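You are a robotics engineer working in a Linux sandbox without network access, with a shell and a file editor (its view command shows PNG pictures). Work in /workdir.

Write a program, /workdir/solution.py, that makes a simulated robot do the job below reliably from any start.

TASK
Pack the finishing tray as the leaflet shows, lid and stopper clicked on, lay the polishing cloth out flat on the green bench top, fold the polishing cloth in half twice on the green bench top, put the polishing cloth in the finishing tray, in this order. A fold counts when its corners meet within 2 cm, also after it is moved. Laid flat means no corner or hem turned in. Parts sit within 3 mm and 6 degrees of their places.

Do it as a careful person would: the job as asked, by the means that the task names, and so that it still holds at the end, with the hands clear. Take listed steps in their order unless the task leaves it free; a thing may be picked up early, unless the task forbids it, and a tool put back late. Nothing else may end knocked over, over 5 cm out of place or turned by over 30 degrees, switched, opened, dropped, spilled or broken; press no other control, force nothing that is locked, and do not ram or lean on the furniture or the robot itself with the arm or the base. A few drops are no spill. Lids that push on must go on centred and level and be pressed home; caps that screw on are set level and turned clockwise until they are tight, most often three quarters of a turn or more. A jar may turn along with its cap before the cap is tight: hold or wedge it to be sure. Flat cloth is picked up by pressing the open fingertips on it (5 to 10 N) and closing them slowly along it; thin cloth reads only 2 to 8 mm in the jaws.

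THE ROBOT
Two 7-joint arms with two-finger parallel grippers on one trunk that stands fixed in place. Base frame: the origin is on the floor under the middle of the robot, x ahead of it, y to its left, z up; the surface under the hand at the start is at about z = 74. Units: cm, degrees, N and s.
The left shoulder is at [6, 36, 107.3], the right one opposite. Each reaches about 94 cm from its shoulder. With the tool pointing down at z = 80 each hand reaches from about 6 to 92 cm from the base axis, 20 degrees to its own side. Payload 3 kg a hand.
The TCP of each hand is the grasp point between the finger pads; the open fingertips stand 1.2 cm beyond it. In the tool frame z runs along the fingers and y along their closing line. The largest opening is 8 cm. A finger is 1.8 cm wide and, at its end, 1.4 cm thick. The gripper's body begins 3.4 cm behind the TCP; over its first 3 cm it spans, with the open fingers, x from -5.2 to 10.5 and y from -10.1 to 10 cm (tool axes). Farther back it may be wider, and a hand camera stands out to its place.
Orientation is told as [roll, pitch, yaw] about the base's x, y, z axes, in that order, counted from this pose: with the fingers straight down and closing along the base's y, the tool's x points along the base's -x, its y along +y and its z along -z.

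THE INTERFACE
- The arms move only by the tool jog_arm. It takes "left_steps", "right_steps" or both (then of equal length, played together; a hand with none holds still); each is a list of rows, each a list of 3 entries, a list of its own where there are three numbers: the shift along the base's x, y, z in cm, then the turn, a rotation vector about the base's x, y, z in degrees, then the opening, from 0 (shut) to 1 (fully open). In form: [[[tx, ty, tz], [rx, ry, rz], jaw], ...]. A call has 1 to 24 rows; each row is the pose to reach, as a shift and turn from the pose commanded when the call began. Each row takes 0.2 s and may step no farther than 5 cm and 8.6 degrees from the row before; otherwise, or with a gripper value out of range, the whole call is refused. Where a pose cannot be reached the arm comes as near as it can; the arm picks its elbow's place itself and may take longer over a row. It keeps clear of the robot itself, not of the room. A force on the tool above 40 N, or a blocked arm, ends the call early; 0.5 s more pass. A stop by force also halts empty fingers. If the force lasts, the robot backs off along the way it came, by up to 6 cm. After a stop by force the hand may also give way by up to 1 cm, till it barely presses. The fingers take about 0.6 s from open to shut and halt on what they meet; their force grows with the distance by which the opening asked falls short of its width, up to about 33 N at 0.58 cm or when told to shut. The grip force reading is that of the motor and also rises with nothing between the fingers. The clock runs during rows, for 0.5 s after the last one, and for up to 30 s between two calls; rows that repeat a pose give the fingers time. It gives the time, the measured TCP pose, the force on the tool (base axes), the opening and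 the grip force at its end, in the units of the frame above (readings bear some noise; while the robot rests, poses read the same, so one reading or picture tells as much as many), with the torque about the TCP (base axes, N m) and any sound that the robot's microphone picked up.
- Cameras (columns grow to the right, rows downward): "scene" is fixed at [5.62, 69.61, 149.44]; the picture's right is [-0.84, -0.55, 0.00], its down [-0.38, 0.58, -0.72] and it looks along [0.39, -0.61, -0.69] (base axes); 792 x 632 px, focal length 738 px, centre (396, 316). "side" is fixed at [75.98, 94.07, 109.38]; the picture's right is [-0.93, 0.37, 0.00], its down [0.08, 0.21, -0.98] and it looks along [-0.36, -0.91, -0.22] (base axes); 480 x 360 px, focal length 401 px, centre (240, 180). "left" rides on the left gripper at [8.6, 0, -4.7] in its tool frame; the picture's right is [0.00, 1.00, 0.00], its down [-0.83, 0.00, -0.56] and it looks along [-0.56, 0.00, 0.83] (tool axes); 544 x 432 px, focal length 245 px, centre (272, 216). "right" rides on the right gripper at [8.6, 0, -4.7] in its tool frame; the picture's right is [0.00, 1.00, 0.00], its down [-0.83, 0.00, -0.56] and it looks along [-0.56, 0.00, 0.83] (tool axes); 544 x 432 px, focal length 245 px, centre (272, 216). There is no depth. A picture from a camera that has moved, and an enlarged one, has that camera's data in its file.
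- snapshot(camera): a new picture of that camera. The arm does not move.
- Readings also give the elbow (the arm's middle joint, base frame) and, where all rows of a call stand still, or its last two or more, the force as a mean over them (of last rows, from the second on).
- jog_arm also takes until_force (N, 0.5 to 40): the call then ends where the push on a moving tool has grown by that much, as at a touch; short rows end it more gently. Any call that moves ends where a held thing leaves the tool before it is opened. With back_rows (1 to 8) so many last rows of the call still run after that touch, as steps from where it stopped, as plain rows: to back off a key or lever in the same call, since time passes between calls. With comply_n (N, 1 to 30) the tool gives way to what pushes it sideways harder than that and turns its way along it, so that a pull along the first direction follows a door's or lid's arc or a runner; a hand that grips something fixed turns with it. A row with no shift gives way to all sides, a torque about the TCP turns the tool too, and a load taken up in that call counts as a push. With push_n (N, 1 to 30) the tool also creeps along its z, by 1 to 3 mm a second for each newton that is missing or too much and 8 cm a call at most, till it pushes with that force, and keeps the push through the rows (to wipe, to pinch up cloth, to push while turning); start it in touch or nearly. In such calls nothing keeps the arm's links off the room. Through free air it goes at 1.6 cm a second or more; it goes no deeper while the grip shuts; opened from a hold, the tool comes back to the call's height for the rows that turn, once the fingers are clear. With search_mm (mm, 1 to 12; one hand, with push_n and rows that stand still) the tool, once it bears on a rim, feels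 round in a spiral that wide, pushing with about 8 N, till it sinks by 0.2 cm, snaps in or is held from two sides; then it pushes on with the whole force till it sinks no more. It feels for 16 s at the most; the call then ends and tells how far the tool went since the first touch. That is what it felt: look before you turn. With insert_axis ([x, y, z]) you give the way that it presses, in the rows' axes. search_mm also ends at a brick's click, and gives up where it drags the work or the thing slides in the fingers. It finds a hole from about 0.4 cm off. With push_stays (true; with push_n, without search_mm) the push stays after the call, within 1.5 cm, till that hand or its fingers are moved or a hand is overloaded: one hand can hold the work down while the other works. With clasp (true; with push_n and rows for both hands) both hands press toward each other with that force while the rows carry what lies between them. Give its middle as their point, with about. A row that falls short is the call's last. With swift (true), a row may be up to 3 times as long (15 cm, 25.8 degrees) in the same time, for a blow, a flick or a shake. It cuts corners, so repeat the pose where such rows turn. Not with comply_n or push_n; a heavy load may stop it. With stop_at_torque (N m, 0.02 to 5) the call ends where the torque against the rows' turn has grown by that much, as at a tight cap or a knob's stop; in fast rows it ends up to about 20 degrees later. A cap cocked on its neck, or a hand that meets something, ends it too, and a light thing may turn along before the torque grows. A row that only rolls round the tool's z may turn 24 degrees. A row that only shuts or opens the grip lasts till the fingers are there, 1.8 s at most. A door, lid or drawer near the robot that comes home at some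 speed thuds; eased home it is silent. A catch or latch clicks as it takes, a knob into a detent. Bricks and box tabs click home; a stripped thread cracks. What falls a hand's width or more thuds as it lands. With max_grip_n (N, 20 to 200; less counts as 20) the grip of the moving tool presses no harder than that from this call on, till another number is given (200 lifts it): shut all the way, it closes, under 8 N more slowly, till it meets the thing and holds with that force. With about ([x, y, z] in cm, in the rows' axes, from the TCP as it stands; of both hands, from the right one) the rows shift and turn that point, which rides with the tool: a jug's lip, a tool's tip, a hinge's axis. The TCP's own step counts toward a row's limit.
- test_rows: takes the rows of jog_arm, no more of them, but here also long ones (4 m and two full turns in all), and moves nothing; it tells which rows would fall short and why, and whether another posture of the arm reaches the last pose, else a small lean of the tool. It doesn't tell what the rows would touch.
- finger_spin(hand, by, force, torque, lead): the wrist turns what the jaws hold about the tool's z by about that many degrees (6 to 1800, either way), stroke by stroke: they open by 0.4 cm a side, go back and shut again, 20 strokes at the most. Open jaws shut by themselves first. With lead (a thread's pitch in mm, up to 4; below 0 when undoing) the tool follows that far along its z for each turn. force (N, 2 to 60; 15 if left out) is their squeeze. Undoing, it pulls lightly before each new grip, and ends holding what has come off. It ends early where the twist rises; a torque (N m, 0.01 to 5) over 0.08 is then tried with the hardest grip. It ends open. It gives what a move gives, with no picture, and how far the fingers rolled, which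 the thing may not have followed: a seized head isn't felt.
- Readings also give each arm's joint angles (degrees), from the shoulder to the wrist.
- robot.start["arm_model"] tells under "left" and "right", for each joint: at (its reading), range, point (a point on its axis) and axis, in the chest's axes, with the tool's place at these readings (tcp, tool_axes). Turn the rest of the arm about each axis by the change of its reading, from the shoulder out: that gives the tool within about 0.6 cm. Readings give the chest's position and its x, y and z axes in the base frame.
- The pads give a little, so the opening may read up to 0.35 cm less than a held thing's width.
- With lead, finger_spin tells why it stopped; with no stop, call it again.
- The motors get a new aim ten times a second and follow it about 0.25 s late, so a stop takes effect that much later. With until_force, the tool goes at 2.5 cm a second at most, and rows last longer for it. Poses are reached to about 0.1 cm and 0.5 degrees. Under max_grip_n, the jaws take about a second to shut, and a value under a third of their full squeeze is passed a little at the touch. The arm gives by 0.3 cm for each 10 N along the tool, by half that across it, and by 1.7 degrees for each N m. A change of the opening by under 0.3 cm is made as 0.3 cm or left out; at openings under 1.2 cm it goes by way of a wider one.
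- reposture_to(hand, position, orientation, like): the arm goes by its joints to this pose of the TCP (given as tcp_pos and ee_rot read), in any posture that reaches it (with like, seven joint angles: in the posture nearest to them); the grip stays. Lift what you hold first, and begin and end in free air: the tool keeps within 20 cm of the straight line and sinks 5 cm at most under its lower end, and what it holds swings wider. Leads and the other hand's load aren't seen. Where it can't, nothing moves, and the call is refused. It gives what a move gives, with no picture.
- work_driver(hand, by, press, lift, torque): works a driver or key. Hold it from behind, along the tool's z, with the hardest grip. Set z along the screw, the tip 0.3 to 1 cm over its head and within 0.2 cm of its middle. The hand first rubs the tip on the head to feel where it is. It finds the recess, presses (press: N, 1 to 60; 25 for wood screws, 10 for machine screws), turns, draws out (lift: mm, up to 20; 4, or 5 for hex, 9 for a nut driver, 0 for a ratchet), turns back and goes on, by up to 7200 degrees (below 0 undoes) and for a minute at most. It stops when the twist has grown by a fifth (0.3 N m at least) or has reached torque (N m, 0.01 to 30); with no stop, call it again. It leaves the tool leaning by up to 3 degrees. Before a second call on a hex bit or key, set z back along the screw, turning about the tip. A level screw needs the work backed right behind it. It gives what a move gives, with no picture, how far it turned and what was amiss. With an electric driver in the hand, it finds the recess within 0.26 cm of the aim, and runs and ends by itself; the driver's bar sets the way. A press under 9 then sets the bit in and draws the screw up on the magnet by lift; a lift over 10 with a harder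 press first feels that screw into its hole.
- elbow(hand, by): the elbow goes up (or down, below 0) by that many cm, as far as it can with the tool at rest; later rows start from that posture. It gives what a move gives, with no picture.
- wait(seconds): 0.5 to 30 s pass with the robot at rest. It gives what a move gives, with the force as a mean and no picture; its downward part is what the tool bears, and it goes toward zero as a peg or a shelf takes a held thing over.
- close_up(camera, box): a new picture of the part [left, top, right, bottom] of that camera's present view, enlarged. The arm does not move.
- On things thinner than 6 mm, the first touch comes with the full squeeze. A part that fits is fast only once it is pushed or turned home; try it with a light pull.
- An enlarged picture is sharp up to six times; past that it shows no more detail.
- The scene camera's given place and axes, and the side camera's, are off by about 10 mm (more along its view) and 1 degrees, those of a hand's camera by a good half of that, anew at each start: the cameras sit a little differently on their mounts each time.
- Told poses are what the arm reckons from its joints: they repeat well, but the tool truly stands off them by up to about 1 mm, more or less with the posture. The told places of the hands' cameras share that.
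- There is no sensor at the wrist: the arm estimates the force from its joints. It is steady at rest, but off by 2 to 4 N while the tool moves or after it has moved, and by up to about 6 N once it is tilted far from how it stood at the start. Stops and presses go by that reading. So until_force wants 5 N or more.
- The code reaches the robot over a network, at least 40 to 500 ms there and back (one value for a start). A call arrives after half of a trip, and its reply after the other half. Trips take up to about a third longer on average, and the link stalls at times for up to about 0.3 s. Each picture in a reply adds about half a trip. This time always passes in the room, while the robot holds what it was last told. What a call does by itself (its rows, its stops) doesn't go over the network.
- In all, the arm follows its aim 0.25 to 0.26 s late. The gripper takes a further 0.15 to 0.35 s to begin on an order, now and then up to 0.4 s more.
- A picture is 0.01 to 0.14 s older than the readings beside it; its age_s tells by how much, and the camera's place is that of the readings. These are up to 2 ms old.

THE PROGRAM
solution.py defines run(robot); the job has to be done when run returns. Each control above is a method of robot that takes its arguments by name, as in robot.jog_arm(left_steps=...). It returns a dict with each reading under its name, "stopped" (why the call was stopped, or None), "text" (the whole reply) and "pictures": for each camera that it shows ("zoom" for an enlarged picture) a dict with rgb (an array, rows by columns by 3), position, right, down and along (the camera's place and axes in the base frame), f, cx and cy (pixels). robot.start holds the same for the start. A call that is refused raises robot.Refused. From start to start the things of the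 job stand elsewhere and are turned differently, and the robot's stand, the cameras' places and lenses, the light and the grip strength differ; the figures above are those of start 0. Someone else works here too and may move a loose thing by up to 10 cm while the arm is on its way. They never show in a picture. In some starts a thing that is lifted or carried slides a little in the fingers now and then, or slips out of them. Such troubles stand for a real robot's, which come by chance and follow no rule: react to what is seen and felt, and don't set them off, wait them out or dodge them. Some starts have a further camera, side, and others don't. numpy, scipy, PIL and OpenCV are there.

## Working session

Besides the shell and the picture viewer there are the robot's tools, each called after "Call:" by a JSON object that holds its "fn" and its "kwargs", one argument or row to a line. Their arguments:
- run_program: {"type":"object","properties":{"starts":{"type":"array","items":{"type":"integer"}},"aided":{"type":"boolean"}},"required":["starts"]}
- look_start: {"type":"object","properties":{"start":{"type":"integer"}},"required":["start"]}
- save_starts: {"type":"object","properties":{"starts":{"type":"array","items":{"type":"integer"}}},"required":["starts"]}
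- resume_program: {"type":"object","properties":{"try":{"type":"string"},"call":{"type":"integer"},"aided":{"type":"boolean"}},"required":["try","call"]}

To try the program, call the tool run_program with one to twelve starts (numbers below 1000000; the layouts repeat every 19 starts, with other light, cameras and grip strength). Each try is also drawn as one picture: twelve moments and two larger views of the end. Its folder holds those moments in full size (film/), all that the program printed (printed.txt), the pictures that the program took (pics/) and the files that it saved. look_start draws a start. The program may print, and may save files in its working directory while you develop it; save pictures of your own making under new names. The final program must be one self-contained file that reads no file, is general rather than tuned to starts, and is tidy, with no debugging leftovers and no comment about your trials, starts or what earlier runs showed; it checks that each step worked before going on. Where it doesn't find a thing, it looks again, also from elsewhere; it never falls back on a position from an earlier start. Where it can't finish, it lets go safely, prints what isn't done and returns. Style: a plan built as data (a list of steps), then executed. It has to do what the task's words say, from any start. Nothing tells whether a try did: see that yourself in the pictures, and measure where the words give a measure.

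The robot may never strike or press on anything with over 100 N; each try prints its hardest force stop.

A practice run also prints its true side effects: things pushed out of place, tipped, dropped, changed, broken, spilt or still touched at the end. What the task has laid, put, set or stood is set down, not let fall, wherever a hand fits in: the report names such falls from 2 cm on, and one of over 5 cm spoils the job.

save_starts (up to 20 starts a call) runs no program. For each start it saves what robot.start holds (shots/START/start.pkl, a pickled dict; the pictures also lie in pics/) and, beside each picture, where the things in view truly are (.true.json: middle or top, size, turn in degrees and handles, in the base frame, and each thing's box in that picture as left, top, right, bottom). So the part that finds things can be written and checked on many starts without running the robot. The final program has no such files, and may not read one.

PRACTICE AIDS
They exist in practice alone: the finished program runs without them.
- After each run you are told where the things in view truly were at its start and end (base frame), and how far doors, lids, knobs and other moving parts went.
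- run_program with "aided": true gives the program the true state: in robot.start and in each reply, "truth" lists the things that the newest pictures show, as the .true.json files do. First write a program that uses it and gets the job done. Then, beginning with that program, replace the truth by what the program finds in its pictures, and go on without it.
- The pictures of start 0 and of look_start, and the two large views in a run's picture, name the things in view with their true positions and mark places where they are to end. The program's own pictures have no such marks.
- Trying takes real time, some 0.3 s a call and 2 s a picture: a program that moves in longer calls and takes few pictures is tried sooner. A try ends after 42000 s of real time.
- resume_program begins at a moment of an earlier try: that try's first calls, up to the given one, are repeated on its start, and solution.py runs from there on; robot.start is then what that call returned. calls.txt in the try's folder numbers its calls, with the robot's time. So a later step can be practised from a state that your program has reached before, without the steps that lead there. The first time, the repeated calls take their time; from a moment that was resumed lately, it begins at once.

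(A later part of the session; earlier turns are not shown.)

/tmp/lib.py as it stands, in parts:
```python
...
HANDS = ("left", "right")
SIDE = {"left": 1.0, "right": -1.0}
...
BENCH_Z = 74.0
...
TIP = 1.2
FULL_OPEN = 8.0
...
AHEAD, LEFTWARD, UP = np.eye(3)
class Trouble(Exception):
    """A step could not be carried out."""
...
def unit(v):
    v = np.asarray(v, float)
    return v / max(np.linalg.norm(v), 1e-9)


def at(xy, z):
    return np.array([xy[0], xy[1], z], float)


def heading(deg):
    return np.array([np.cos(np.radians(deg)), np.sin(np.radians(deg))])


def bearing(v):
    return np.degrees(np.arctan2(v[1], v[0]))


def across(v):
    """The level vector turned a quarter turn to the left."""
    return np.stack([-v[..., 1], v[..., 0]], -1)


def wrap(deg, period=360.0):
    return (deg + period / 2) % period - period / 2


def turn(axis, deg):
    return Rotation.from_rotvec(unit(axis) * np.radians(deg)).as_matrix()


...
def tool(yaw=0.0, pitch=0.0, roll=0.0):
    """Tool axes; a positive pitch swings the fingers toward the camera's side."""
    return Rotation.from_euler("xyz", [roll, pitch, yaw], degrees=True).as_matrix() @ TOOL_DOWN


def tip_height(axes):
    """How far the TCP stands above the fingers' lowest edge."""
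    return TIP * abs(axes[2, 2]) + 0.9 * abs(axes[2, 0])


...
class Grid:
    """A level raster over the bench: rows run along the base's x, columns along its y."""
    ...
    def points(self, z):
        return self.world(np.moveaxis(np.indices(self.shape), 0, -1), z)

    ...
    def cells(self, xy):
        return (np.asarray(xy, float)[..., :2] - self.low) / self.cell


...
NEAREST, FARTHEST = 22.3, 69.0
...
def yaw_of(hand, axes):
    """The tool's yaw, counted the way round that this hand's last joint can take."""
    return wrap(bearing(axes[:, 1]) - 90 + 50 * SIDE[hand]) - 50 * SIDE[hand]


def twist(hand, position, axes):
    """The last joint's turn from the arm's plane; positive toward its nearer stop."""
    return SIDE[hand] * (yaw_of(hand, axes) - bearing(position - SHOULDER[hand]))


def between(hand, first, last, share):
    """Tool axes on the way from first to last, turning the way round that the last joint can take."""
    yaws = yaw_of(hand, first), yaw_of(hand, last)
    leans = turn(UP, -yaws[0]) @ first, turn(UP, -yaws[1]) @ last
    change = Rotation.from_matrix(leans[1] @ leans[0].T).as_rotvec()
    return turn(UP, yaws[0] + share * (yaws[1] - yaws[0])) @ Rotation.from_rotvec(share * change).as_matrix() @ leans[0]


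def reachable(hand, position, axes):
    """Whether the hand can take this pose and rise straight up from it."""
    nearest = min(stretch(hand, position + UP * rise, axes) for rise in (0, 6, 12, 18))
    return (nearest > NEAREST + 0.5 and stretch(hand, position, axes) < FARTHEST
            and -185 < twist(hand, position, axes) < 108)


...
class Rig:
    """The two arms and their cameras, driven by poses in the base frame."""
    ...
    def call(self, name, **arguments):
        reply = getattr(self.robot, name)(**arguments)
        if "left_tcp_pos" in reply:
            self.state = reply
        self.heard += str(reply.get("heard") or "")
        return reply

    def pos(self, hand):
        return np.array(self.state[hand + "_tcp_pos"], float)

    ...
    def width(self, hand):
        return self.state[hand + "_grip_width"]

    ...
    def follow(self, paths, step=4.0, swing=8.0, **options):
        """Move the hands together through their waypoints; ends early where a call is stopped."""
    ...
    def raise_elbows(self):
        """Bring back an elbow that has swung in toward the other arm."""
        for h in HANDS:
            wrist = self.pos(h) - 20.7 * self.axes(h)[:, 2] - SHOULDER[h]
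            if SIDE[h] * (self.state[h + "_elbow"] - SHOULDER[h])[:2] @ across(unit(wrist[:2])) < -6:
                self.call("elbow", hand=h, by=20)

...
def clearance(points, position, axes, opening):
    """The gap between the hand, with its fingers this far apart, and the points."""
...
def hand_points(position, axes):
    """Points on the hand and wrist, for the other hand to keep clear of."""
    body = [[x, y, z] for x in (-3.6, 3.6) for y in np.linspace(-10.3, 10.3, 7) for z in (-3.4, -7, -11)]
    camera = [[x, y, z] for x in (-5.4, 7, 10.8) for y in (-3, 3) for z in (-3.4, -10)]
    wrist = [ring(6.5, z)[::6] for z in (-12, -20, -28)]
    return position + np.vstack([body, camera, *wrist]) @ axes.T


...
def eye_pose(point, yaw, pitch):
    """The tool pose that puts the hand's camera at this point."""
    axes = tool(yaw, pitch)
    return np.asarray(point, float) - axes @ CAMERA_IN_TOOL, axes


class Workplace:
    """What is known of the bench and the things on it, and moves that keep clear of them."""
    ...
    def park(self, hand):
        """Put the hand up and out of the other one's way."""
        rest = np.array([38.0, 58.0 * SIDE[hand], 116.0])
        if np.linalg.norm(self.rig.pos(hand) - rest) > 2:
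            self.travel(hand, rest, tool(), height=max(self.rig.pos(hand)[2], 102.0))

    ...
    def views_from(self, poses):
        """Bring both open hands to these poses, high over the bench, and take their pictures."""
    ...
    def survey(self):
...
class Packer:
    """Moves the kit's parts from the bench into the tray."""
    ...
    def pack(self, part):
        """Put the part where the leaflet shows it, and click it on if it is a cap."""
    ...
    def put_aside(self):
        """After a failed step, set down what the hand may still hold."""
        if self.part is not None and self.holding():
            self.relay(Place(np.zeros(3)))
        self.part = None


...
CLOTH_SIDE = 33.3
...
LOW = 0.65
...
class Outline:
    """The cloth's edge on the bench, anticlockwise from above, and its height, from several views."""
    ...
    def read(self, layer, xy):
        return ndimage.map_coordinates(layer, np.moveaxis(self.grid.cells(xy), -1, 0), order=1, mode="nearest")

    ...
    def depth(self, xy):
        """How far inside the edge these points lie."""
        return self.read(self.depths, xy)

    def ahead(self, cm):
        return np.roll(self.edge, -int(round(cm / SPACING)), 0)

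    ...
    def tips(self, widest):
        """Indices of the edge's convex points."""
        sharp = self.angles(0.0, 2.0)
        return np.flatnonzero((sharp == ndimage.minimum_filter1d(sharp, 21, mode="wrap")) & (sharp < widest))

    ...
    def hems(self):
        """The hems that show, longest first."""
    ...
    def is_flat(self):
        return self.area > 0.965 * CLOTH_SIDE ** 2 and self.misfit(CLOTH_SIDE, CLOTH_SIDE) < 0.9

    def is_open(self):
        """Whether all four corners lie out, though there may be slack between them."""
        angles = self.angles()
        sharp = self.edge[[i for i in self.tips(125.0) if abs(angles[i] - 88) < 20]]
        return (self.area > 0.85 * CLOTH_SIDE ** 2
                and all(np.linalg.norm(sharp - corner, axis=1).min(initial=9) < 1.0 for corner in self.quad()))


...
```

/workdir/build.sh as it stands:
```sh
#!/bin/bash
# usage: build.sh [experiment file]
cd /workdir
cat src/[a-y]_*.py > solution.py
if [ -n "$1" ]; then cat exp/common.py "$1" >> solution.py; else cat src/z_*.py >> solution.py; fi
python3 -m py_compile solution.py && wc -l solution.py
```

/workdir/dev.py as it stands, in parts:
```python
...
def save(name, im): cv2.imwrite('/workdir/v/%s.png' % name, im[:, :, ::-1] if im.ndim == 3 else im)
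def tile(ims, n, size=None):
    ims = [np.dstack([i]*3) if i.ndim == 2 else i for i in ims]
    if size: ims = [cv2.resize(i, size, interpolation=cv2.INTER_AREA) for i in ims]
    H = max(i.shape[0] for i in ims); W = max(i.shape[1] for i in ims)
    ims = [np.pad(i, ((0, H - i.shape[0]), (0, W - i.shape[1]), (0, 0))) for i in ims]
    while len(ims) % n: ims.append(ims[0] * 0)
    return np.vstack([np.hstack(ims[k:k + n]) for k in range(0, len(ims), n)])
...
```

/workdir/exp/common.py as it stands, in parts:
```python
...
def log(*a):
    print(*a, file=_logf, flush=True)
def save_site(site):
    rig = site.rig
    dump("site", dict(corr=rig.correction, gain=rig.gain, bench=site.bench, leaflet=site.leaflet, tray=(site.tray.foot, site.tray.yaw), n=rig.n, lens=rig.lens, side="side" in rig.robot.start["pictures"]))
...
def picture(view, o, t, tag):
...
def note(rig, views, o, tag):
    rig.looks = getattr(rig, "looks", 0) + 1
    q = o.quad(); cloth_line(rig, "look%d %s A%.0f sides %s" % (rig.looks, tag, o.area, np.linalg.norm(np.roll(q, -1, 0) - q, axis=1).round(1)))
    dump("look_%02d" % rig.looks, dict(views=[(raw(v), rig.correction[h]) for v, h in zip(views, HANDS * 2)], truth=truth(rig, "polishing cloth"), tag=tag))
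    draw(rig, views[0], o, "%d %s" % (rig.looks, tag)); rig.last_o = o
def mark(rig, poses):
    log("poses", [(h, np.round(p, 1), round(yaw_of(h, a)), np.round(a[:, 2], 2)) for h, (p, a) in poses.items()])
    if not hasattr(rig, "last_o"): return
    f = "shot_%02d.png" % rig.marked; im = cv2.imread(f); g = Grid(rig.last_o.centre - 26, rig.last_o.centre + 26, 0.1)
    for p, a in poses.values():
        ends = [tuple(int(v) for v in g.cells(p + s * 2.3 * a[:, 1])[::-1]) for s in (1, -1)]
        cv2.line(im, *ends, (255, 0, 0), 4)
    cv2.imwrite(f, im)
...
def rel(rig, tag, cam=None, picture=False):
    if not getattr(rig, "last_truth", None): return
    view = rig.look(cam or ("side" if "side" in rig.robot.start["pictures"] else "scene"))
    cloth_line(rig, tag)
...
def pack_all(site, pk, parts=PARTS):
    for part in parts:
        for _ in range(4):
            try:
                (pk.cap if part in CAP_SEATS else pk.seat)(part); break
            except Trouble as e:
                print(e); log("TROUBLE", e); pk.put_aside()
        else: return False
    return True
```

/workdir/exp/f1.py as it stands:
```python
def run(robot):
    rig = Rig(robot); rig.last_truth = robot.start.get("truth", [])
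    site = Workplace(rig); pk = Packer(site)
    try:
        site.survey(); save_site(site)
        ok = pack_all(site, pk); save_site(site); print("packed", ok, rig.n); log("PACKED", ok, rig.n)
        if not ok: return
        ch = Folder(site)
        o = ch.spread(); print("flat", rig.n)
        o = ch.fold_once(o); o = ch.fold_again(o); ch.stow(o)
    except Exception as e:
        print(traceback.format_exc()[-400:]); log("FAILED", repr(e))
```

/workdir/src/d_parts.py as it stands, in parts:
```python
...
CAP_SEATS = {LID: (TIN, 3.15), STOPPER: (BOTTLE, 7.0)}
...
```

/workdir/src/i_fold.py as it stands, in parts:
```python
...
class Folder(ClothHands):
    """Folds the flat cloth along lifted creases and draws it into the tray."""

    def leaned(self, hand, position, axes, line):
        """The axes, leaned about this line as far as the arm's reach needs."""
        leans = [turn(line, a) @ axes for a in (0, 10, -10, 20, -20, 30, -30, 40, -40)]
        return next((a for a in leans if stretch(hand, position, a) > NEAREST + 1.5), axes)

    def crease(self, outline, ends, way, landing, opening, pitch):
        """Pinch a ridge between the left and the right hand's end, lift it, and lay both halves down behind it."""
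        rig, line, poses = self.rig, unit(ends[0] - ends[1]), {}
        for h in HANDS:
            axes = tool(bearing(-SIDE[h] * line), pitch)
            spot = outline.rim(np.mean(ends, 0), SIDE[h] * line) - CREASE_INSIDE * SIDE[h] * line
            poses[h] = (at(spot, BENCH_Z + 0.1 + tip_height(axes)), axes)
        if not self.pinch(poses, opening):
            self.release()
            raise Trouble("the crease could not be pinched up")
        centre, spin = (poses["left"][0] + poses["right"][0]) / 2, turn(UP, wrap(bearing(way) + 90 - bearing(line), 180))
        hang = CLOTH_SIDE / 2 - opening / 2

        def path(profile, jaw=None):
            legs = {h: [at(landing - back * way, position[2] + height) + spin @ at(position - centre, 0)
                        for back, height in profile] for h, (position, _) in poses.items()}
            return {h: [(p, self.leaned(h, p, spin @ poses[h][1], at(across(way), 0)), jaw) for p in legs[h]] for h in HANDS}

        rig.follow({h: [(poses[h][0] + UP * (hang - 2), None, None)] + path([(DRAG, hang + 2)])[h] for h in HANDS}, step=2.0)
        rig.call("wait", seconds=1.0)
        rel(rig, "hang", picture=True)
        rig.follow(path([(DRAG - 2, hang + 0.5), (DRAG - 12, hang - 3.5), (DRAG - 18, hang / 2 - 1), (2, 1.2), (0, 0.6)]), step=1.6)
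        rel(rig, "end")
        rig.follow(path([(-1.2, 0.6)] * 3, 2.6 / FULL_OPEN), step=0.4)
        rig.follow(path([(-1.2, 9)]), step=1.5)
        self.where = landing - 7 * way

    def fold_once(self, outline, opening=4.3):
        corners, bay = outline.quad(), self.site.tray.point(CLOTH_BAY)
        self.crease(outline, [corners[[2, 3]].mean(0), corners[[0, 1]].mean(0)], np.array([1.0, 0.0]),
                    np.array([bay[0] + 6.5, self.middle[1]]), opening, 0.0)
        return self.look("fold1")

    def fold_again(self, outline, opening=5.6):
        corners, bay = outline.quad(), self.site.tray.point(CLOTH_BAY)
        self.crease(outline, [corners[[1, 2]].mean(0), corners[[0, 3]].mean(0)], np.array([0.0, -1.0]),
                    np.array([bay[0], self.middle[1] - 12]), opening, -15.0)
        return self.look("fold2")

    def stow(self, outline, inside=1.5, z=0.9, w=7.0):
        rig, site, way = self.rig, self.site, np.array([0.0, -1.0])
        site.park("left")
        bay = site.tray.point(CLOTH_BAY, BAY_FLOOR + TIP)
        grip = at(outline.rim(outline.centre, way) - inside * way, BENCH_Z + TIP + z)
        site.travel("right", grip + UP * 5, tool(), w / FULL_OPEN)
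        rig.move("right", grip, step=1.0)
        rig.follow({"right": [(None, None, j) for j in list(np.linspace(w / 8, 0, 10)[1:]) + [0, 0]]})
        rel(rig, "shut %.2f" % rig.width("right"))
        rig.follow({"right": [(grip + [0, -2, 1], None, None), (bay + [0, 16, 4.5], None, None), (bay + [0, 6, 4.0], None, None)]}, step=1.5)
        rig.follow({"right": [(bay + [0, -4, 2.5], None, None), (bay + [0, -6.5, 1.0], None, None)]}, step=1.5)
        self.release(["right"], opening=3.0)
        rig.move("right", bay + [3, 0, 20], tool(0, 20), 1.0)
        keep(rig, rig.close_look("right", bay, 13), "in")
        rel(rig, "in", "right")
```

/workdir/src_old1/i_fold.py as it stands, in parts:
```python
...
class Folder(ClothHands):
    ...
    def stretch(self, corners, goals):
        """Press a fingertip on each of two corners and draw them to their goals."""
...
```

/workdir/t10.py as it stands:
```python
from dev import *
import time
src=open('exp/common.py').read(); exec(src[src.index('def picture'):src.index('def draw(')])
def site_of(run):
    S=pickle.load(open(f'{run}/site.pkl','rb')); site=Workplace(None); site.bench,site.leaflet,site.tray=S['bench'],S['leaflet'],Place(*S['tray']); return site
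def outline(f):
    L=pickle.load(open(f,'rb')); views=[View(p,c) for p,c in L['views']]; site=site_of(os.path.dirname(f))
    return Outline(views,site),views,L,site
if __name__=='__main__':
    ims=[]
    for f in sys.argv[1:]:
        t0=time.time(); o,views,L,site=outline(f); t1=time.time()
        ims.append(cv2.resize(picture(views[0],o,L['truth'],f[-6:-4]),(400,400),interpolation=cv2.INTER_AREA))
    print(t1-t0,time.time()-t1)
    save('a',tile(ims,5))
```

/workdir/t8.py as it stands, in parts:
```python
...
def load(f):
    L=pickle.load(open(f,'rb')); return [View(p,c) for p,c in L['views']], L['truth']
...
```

View /workdir/v/a.png

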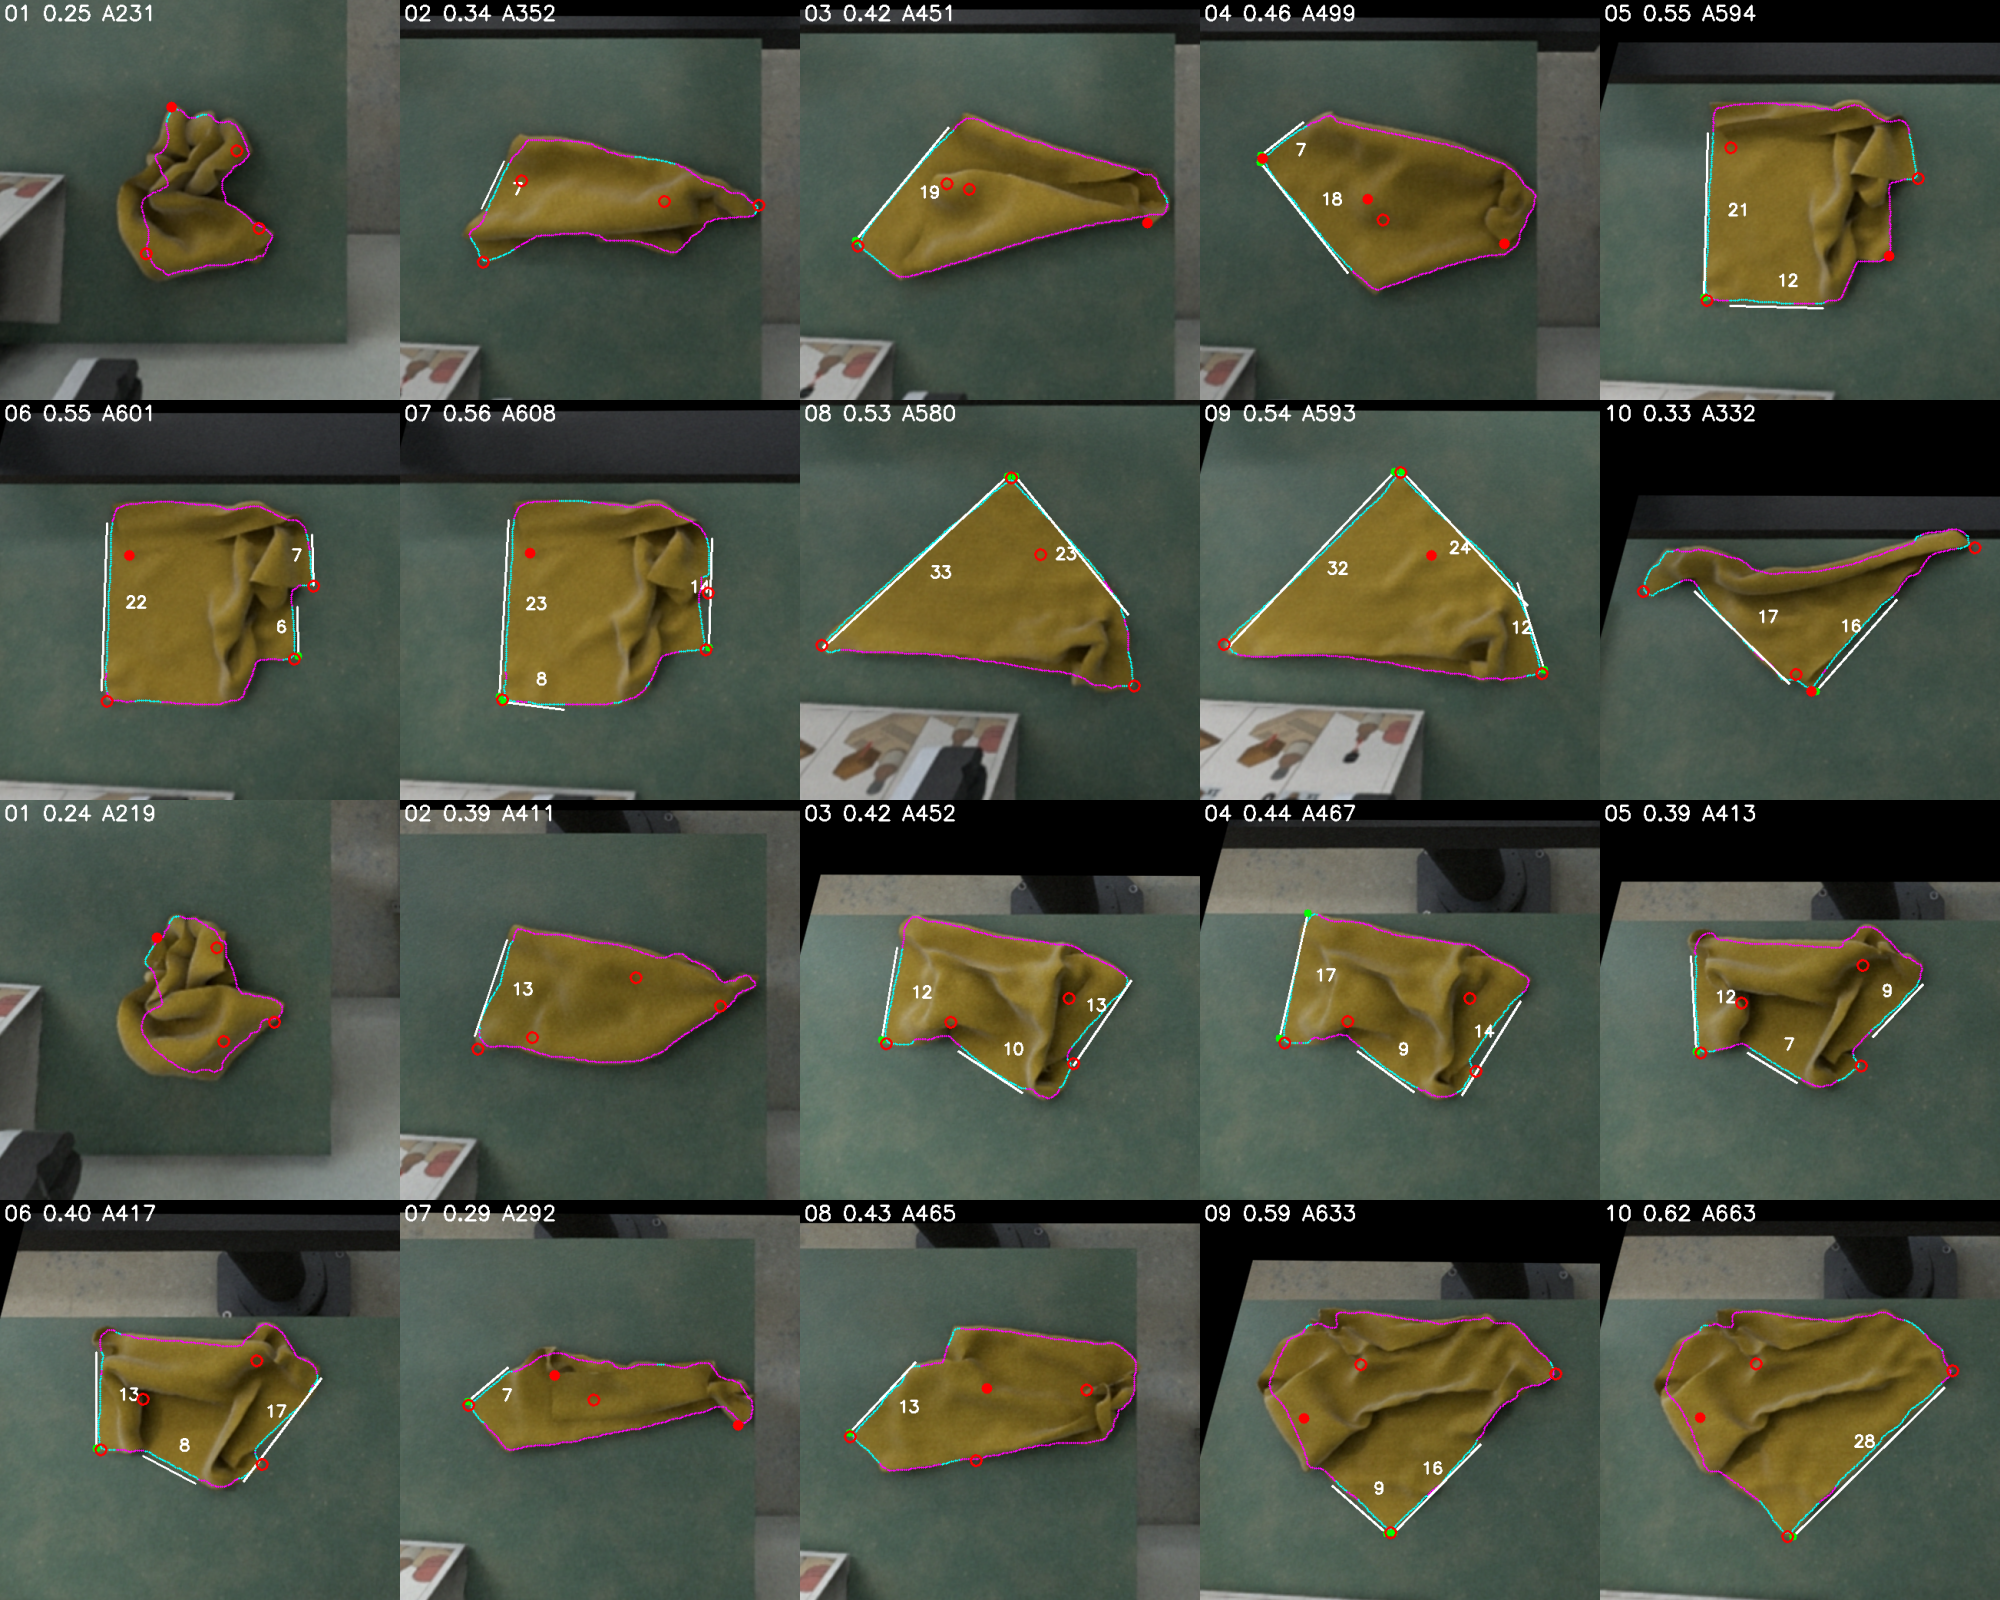

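```bash
cd /workdir && cat > src/h_cloth.py <<'E'


# ---------------------------------------------------------------- handling the cloth

PINCH_OPENING = 4.2
PINCH_FORCE = 8.0
HANG_Z = 117.0


@dataclass
class Pinch:
    """A pose for the open fingertips on the cloth, and how far inside the hem that is."""
    cost: float
    position: np.ndarray
    axes: np.ndarray
    inside: float = 0.0


@dataclass
class Lift:
    """Pinches for both hands on one hem; once that is swung square, the hands lay it away (1) or toward (-1) the robot."""
    cost: float
    pinches: dict
    spin: float
    way: int
    whole: bool


def finger_drop(axes, opening):
    """How far the TCP stands above the lower of the opened fingers."""
    return tip_height(axes) + (opening / 2 + 1.4) * abs(axes[2, 1])


class ClothHands:
    """Looking at the cloth, pinching it up and laying it down."""

    def __init__(self, site):
        self.site, self.rig = site, site.rig
        self.where = self.outline = None

    @property
    def front(self):
        return self.site.bench[0][0]

    @property
    def back(self):
        return self.site.leaflet[:, 0].min()

    @property
    def middle(self):
        return np.array([(self.front + self.back) / 2, max(0.0, self.site.tray.foot[1] + 38)])

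    def look(self, tag=""):
        """Measure the cloth from four pictures."""
        site = self.site
        if self.where is None:
            self.where = site.heap[:, :2].mean(0) if len(site.heap) else self.middle
            site.heap = np.zeros((0, 3))
        x, y = min(self.where[0], 56.0), float(np.clip(self.where[1], -8, 14))
        views = [view for back, z, pitch in ((0, 119, 21), (18, 117, -2)) for view in site.views_from(
            {h: eye_pose([max(x - back, 22), y + 18 * SIDE[h], z], 0, pitch) for h in HANDS})]
        self.outline = Outline(views, site)
        self.where = self.outline.centre
        note(self.rig, views, self.outline, tag)
        return self.outline

    def poses_at(self, hand, xy, yaws, opening):
        """The ways in which the hand can set its fingertips down here with one of these yaws."""
        obstacles, found = self.site.obstacles(), []
        obstacles = obstacles[np.linalg.norm(obstacles[:, :2] - xy, axis=1) < 35]
        for yaw in yaws:
            for pitch in (0, 15, -15, 30):
                axes = tool(yaw, pitch)
                position = at(xy, BENCH_Z + 0.1 + tip_height(axes))
                if reachable(hand, position, axes) and (not len(obstacles) or clearance(obstacles, position, axes, opening) > 0.8):
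                    found.append(Pinch(abs(pitch) / 20 + abs(twist(hand, position, axes) + 10) / 150, position, axes))
        return found

    def pinches(self, hand, target, inward):
        """Pinches near this point of the edge that have both fingertips on the cloth, best first."""
        outline, found = self.outline, []
        offsets = Grid((0, -8), (8, 8), 0.2).points(0)[..., :2].reshape(-1, 2)
        centres = target + offsets @ [inward, across(inward)]
        spans = np.array([[x, side * y] for x in (-0.9, 0.9) for y in (0.8, PINCH_OPENING / 2 + 1.7) for side in (1, -1)])
        for yaw in bearing(inward) + np.arange(-67.5, 91, 22.5):
            prints = centres[:, None] + spans @ [heading(yaw), heading(yaw + 90)]
            cost = (np.abs(offsets) @ [0.7, 0.35] + 1.2 * np.maximum(outline.height(prints).max(1) - LOW, 0)
                    + 100 * (outline.depth(prints).min(1) < 0.15))
            best = int(np.argmin(cost))
            if cost[best] < 100:
                found += [Pinch(pose.cost + cost[best], pose.position, pose.axes, offsets[best, 0])
                          for pose in self.poses_at(hand, centres[best], (yaw, yaw + 180), PINCH_OPENING)]
        return sorted(found, key=lambda pinch: pinch.cost)

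    def lean(self, hand, position, axes, line=LEFTWARD):
        """The least angle by which the tool must lean about this line for the arm's reach and the leaflet's sake."""
        backdrop = self.site.backdrop()
        return next((a for a in (0, 8, -8, 16, -16, 24, -24, 32, -32, 40, -40)
                     if stretch(hand, position, turn(line, a) @ axes) > NEAREST + 1.0
                     and clearance(backdrop, position, turn(line, a) @ axes, PINCH_OPENING) > 0.8), 45)

    def lay_end(self, way):
        """The x at which the held hem comes down."""
        return max(self.back - 4.5, self.front + 33.5) if way > 0 else max(self.back - 35.5, self.front + 2.5)

    def lifts(self, hem):
        """The best way to lift this hem for each way of sharing its ends between the hands."""
        inward = across(unit(hem.ends[1] - hem.ends[0]))
        whole = hem.length > CLOTH_SIDE - 4
        for way, ends in ((-1, hem.ends), (1, hem.ends[::-1])):
            spin = wrap(90 - bearing(ends[0] - ends[1]))
            if abs(spin) > 115:
                continue
            options = {}
            for h, end in zip(HANDS, ends):
                landing = np.array([self.lay_end(way), self.middle[1] + SIDE[h] * (hem.length / 2 - 3), BENCH_Z + 2])
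                options[h] = []
                for pinch in self.pinches(h, end, inward):
                    yaw = yaw_of(h, pinch.axes) + spin
                    if -185 < SIDE[h] * yaw < 50 and len(options[h]) < 24:
                        pinch.cost += abs(self.lean(h, landing, tool(yaw))) / 16
                        options[h].append(pinch)
            pairs = sorted(((a, b) for a in options["left"] for b in options["right"]), key=lambda p: p[0].cost + p[1].cost)
            for a, b in pairs:
                if clearance(hand_points(a.position, a.axes), b.position, b.axes, PINCH_OPENING) > 1.8:
                    cost = a.cost + b.cost - 0.6 * hem.length - sum(hem.corners) + abs(spin) / 90 + 0.7 * ((way > 0) != whole)
                    yield Lift(cost, {"left": a, "right": b}, spin, way, whole)
                    break

    def touch(self, pinches, opening):
        """Set the fingertips down on the cloth; whether they got to their places."""
        rig, jaw, legs = self.rig, opening / FULL_OPEN, {}
        mark(rig, pinches)
        for h, pinch in pinches.items():
            wide = at(pinch.position[:2] + [-3, 6 * SIDE[h] * (len(pinches) - 1)], 101.0)
            legs[h] = [((rig.pos(h) + wide) / 2, between(h, rig.axes(h), pinch.axes, 0.5), jaw), (wide, pinch.axes, jaw),
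                       (at(pinch.position, 85.0), pinch.axes, jaw)]
        rig.follow(legs)
        rig.raise_elbows()
        rig.follow({h: [(pinch.position + UP * 1.5, pinch.axes, None)] for h, pinch in pinches.items()}, step=1.5)
        for h, pinch in pinches.items():
            if np.linalg.norm((rig.pos(h) - pinch.position)[:2]) > 1.0:
                return False
            rig.move(h, pinch.position - UP * 0.5, pinch.axes, step=0.25, until_force=6.0)
        return True

    def pinch(self, pinches, opening=PINCH_OPENING):
        """Press the open fingertips on the cloth and close them along it; whether every hand holds it."""
        rig = self.rig
        if not self.touch(pinches, opening):
            return False
        for _ in range(3):
            shares = np.r_[1, 1, 1, 1, np.linspace(1, 0, 15)[1:], 0, 0]
            closing = {h: [(None, None, share * rig.width(h) / FULL_OPEN * (rig.width(h) > 0.7)) for share in shares]
                       for h in pinches}
            if not rig.follow(closing, push_n=PINCH_FORCE)["stopped"] or max(map(rig.width, pinches)) < 0.7:
                break
        rig.follow({h: [(rig.pos(h) + UP * 3, None, 0.0)] for h in pinches}, step=1.5)
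        rel(rig, "pinched %s" % [rig.width(h) for h in pinches])
        return all(self.holds(h) for h in pinches)

    def holds(self, hand):
        return 0.08 < self.rig.width(hand) < 1.8

    def release(self, hands=HANDS, opening=PINCH_OPENING):
        """Open the hands just over the bench, and lift them."""
        rig, jaw = self.rig, opening / FULL_OPEN
        low = {h: at(rig.pos(h), max(rig.pos(h)[2], BENCH_Z + 0.6 + finger_drop(rig.axes(h), opening))) for h in hands}
        rig.follow({h: [(low[h], None, jaw / 2), (None, None, jaw), (None, None, jaw), (None, None, jaw),
                        (low[h] + UP * 8, None, None)] for h in hands}, step=2.0)

    def trail(self):
        """Lift the cloth by a corner or tip and draw it far along the bench, so that its lowest corner trails."""
        rig, site, outline = self.rig, self.site, self.outline
        corners, angles = outline.corners(), outline.angles()
        for index in sorted(outline.tips(170.0), key=lambda i: angles[i] - 200 * corners.get(i, 0)):
            inward = unit(unit(outline.ahead(3.0)[index] - outline.edge[index]) + unit(outline.ahead(-3.0)[index] - outline.edge[index]))
            options = self.pinches("left", outline.edge[index], inward)
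            if options:
                break
        else:
            raise Trouble("no edge of the cloth is within reach")
        site.park("right")
        if not self.pinch({"left": options[0]}):
            return self.release(["left"])
        x = float(np.clip(self.back - 18, 39, 52))
        end = np.array([x, min(site.bench[1][1] - 6, 40.0), BENCH_Z + 2.5])
        start, axes = np.array([x, max(site.tray.foot[1] + 20, end[1] - 58), 119.0]), tool(-90, -35)
        while stretch("left", start, axes) > FARTHEST - 2:
            start[1] += 1.0
        here = rig.pos("left")
        rig.follow({"left": [(at((here + [x, here[1], 0]) / 2, 100), None, None),
                             (np.array([x, min(here[1], 15), 121]), between("left", rig.axes("left"), tool(-90), 0.5), None),
                             (start, axes, None), (start + [0, 12, -7], None, None),
                             (end + [0, -8, 2], tool(-90), None), (end, None, None)]}, step=3.5)
        self.release(["left"])
        self.where = end[:2] - [0, 22]

    def hang(self, lift):
        """Lift the hem, swing it square and pull it taut; the distance between the hands."""
        rig = self.rig
        held = {h: rig.pos(h) for h in HANDS}
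        centre, gap = (held["left"] + held["right"]) / 2, np.linalg.norm(held["left"] - held["right"])
        top = at(self.middle, HANG_Z)
        rig.follow({h: [(at((centre + top) / 2 + turn(UP, lift.spin / 2) @ (held[h] - centre), 100),
                         turn(UP, lift.spin / 2) @ rig.axes(h), None),
                        (top + [0, SIDE[h] * gap / 2, 0], turn(UP, lift.spin) @ rig.axes(h), None)] for h in HANDS}, step=2.5)
        rig.raise_elbows()
        while gap < CLOTH_SIDE and all(map(self.holds, HANDS)):
            taut = rig.follow({h: [(rig.pos(h) + [0, 2.5 * SIDE[h], 0], None, None)] for h in HANDS},
                              step=0.2, until_force=5.0)["stopped"]
            gap = np.linalg.norm(rig.pos("left") - rig.pos("right"))
            if taut:
                break
        rel(rig, "hang gap %.1f" % gap, picture=True)
        return gap - 0.9

    def lay(self, lift, gap):
        """Lower the hanging cloth while drawing it along, so that it comes down from its lower hem on."""
        rig, way, end = self.rig, lift.way, self.lay_end(lift.way)
        length = CLOTH_SIDE - 0.5 - np.mean([pinch.inside for pinch in lift.pinches.values()])
        start = max(self.front - 4, 16.0) if way > 0 else self.back - 1
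        profile = [(start - way, HANG_Z - BENCH_Z - TIP), (start, length + 1), (start + 3 * way, length - 3),
                   (start + 10 * way, length - 9), (start + 20 * way, length - 17.5), (end - 7 * way, 6.5), (end - 2 * way, 2.5)]
        paths = {h: [] for h in HANDS}
        for h in HANDS:
            upright = tool(yaw_of(h, rig.axes(h))) if gap > 22 else rig.axes(h)
            for x, height in profile + [(end, 0.7)]:
                position = np.array([x, self.middle[1] + SIDE[h] * gap / 2, BENCH_Z + TIP + height])
                axes = turn(LEFTWARD, self.lean(h, position, upright)) @ upright
                paths[h].append((position + UP * (finger_drop(axes, 0.3) - TIP), axes, None))
        rig.follow({h: paths[h][:1] for h in HANDS}, step=2.5)
        rig.call("wait", seconds=1.0)
        rig.follow({h: paths[h][1:-1] for h in HANDS}, step=2.5)
        self.where = self.middle
        if not (lift.whole and all(abs(rig.axes(h)[1, 1]) > 0.9 and self.holds(h) for h in HANDS)):
            rig.follow({h: paths[h][-1:] for h in HANDS}, step=1.0)
            return self.release()
        rig.follow({h: [(paths[h][-1][0] - [way, 2 * SIDE[h], 0], paths[h][-1][1], None), paths[h][-1]] for h in HANDS}, step=0.7)
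        for h in HANDS:
            rig.move(h, rig.pos(h) - UP * 1.2, step=0.25, until_force=5.0)
        widths = [*np.linspace(0, PINCH_OPENING + 0.4, 7), PINCH_OPENING + 0.4]
        rig.follow({h: [(rig.pos(h) + [0, SIDE[h] * 0.4 * w, -0.1], None, w / FULL_OPEN) for w in widths] for h in HANDS})
        rig.follow({h: [(rig.pos(h) + UP * 8, None, PINCH_OPENING / FULL_OPEN)] for h in HANDS}, step=1.5)

    def smooth(self):
        """Press a fingertip on each corner of the slackest hem and draw them out; whether that could be done."""
        rig, quad = self.rig, self.outline.quad()
        sides = np.linalg.norm(np.roll(quad, -1, 0) - quad, axis=1)
        first = 1 if sides[1] < sides[3] + 0.5 else 3
        corners, fixed = quad[[first, (first + 1) % 4]], quad[[first - 1, (first + 2) % 4]]
        along = unit(fixed[1] - fixed[0])
        inward = across(along)
        goals = fixed.mean(0) - inward * (CLOTH_SIDE + 0.4) + np.outer([-1, 1], along) * (CLOTH_SIDE / 2 + 0.4)
        pinches, shifts = {}, {}
        for h, k in zip(HANDS, np.argsort(-corners[:, 1])):
            spot = corners[k] + 1.3 * inward + 1.5 * (1 - 2 * k) * along
            options = self.poses_at(h, spot, (bearing(inward), bearing(-inward)), 0.0)
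            if not options:
                return False
            pinches[h], shifts[h] = min(options, key=lambda pinch: pinch.cost), goals[k] - corners[k]
        if not self.touch(pinches, 0.0):
            return False
        low = {h: at(pinches[h].position, rig.pos(h)[2] - 0.12) for h in HANDS}
        rig.follow({h: [(low[h], pinches[h].axes, None), (low[h] + at(shifts[h], 0), None, None)] for h in HANDS}, step=0.4)
        rig.follow({h: [(rig.pos(h) + UP * 6, None, None)] for h in HANDS}, step=1.5)
        return True

    def spread(self, rounds=14):
        """Work the cloth open, each time lifting it by the longest hem that shows, until it lies flat."""
        move, widest, stalled, smoothings = "", 0.0, 0, 0
        for _ in range(rounds):
            outline = self.look(move)
            if outline.is_flat():
                return
            if outline.is_open() and smoothings < 2 and self.smooth():
                move = "smooth"
                smoothings += 1
                continue
            stalled = 0 if outline.area > min(1.04 * widest, 0.8 * CLOTH_SIDE ** 2) else stalled + 1
            widest, smoothings = max(widest, outline.area), 0
            lifts = [lift for hem in outline.hems()[:3] if hem.length > 12.5 for lift in self.lifts(hem)]
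            lift = min(lifts, key=lambda lift: lift.cost, default=None)
            if lift is None or stalled > 2:
                move = "trail"
                widest = 0.0
                self.trail()
            elif self.pinch(lift.pinches):
                move = "away" if lift.way > 0 else "toward"
                self.lay(lift, self.hang(lift))
            else:
                move = "miss"
                self.release()
        if not self.look(move).is_flat():
            raise Trouble("the cloth does not lie flat")
E
python3 - <<'E'
def sub(path, old, new, count=1):
    s=open(path).read()
    assert old in s, (path, old[:60])
    open(path,'w').write(s.replace(old,new,count))
p='src/i_fold.py'
s=open(p).read()
a=s.index('    def leaned'); b=s.index('    def crease')
s=s[:a]+s[b:]
s=s.replace('''        if not self.pinch(poses, opening):''','''        if not self.pinch({h: Pinch(0.0, *pose) for h, pose in poses.items()}, opening):''')
s=s.replace('''            return {h: [(p, self.leaned(h, p, spin @ poses[h][1], at(across(way), 0)), jaw) for p in legs[h]] for h in HANDS}''',
'''            pole = at(across(way), 0)
            return {h: [(p, turn(pole, self.lean(h, p, spin @ poses[h][1], pole)) @ spin @ poses[h][1], jaw) for p in legs[h]]
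                    for h in HANDS}''')
s=s.replace('def fold_once(self, outline, opening=4.3):\n','def fold_once(self, opening=4.3):\n        outline = self.outline\n')
s=s.replace('def fold_again(self, outline, opening=5.6):\n','def fold_again(self, opening=5.6):\n        outline = self.outline\n')
s=s.replace('def stow(self, outline, inside=1.5, z=0.9, w=7.0):\n','def stow(self, inside=1.5, z=0.9, w=7.0):\n        outline = self.outline\n')
open(p,'w').write(s)
sub('exp/common.py','''def mark(rig, poses):
''','''def mark(rig, poses):
    poses = {h: (p.position, p.axes) for h, p in poses.items()}
''')
sub('exp/common.py','''                (pk.cap if part in CAP_SEATS else pk.seat)(part); break
            except Trouble as e:
                print(e); log("TROUBLE", e); pk.put_aside()''','''                pk.pack(part); break
            except Trouble as e:
                print(e); log("TROUBLE", e)
                try: pk.put_aside()
                except Trouble as e2: log("TROUBLE2", e2)''')
open('exp/f1.py','w').write('''def run(robot):
    rig = Rig(robot); rig.last_truth = robot.start.get("truth", [])
    site = Workplace(rig); pk = Packer(site)
    try:
        site.survey(); save_site(site)
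        ok = pack_all(site, pk); save_site(site); print("packed", ok, rig.n); log("PACKED", ok, rig.n)
        if not ok: return
        ch = Folder(site)
        ch.spread(10); print("flat", rig.n)
        ch.fold_once(); ch.fold_again(); ch.stow()
    except Exception as e:
        print(traceback.format_exc()[-400:]); log("FAILED", repr(e))
''')
open('exp/g1.py','w').write('''def run(robot):
    rig = Rig(robot)
    rig.follow({"left": [(np.array([38., 20, 100]), tool(), .5), (np.array([38., 20, 77]), tool(), .5)], "right": [(np.array([42., -8, 100]), tool(), .5), (np.array([42., -8, 77]), tool(), .5)]})
    for h in HANDS: rig.move(h, rig.pos(h) - UP * 3, step=0.25, until_force=6.0)
    shares = np.r_[1, 1, 1, 1, np.linspace(1, 0, 15)[1:], 0, 0]
    r = rig.follow({h: [(None, None, .5 * s) for s in shares] for h in HANDS}, push_n=8.0); print(r["text"][:900])
    still = [[[0, 0, 0], [0, 0, 0], 0]] * 8
    for f in (18, 30):
        r = rig.call("jog_arm", right_steps=still, push_n=f); print(r["right_wrist_force"], r["right_tcp_pos"], r["stopped"])
    rig.follow({h: [(rig.pos(h) + UP * 10, None, None)] for h in HANDS})
''')
E
cat > t11.py <<'E'
from t10 import *
ims=[]
for f in sys.argv[1:]:
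    o,views,L,site=outline(f); ch=ClothHands(site); ch.outline=o
    t0=time.time()
    lifts=[l for hem in o.hems()[:3] if hem.length>12.5 for l in ch.lifts(hem)]
    im=picture(views[0],o,L['truth'],f[-6:-4]); g=Grid(o.centre-26,o.centre+26,0.1)
    if lifts:
        l=min(lifts,key=lambda l:l.cost)
        print(f[-22:],round(time.time()-t0,1),[round(x.cost,1) for x in lifts],'way',l.way,'spin',round(l.spin),[(h,round(yaw_of(h,p.axes)),round(np.degrees(np.arccos(-p.axes[2,2]))),round(p.inside,1)) for h,p in l.pinches.items()])
        for h,p in l.pinches.items():
            for s in (1,-1):
                q=np.array([g.cells(p.position[:2]+x*unit(p.axes[:2,0])+s*y*p.axes[:2,1])[::-1] for x,y in ((-.9,2.1),(.9,2.1),(.9,3.5),(-.9,3.5))]).astype(np.int32)
                cv2.fillConvexPoly(im,q,(0,0,255) if h=='left' else (0,0,0))
    else: print(f[-22:],'none',[round(h.length) for h in o.hems()])
    ims.append(cv2.resize(im,(400,400),interpolation=cv2.INTER_AREA))
save('a',tile(ims,5))
E
python3 t11.py runs/038_start7/look_0[3-9].pkl runs/038_start16/look_0[2-4].pkl runs/038_start16/look_0[689].pkl runs/038_start16/look_10.pkl; ./build.sh exp/g1.py; grep -E '"name"|"centre"' -A0 shots/0/*scene*.true.json 2>/dev/null | head -0; python3 - <<'E'
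import json,glob
f=glob.glob('/workdir/shots/0/pics/*scene.true.json')+glob.glob('/workdir/shots/0/*scene*.true.json')
for t in json.load(open(f[0])) if f else []: print(t.get('name'), t.get('centre') or t.get('top'))
E
```

```text
038_start7/look_03.pkl 0.1 [np.float64(-3.6)] way -1 spin -51 [('left', -39, 0, np.float64(4.0)), ('right', 6, 15, np.float64(3.0))]
038_start7/look_04.pkl 0.2 [np.float64(-1.5)] way 1 spin 52 [('left', -119, 0, np.float64(4.0)), ('right', 38, 0, np.float64(3.6))]
038_start7/look_05.pkl 0.3 [np.float64(-5.2), np.float64(-3.6)] way -1 spin -89 [('left', -1, 0, np.float64(4.0)), ('right', 156, 0, np.float64(3.4))]
038_start7/look_06.pkl 0.2 [np.float64(-5.6), np.float64(-4.3)] way -1 spin -88 [('left', 21, 0, np.float64(4.0)), ('right', 88, 0, np.float64(1.6))]
038_start7/look_07.pkl 0.5 [np.float64(-7.9), np.float64(-6.5), np.float64(3.2), np.float64(5.3)] way -1 spin -87 [('left', 19, 0, np.float64(4.0)), ('right', 87, 0, np.float64(1.2))]
038_start7/look_08.pkl 0.2 [np.float64(-13.1), np.float64(-8.0)] way -1 spin -43 [('left', -137, 0, np.float64(0.8)), ('right', 43, 0, np.float64(0.0))]
038_start7/look_09.pkl 0.2 [np.float64(-12.2), np.float64(-7.9)] way -1 spin -46 [('left', -134, 0, np.float64(1.2)), ('right', 46, 0, np.float64(0.2))]
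38_start16/look_02.pkl none [13]
38_start16/look_03.pkl 0.2 [np.float64(7.4)] way 1 spin -56 [('left', -34, 0, np.float64(3.6)), ('right', 146, 0, np.float64(3.0))]
38_start16/look_04.pkl 0.5 [np.float64(1.1), np.float64(3.0), np.float64(5.5)] way -1 spin -77 [('left', -13, 15, np.float64(3.4)), ('right', 167, 0, np.float64(4.2))]
38_start16/look_06.pkl 0.4 [np.float64(3.7), np.float64(4.6), np.float64(7.2)] way 1 spin -53 [('left', -14, 15, np.float64(3.2)), ('right', 166, 0, np.float64(3.6))]
38_start16/look_08.pkl none [13]
38_start16/look_09.pkl 0.2 [np.float64(-0.2)] way 1 spin -46 [('left', -22, 0, np.float64(3.8)), ('right', 136, 15, np.float64(3.8))]
38_start16/look_10.pkl 0.1 [np.float64(-11.2)] way 1 spin -44 [('left', -113, 0, np.float64(2.6)), ('right', 44, 0, np.float64(1.0))]
1921 solution.pyTraceback (most recent call last):
  File "<stdin>", line 3, in <module>
AttributeError: 'str' object has no attribute 'get'
```

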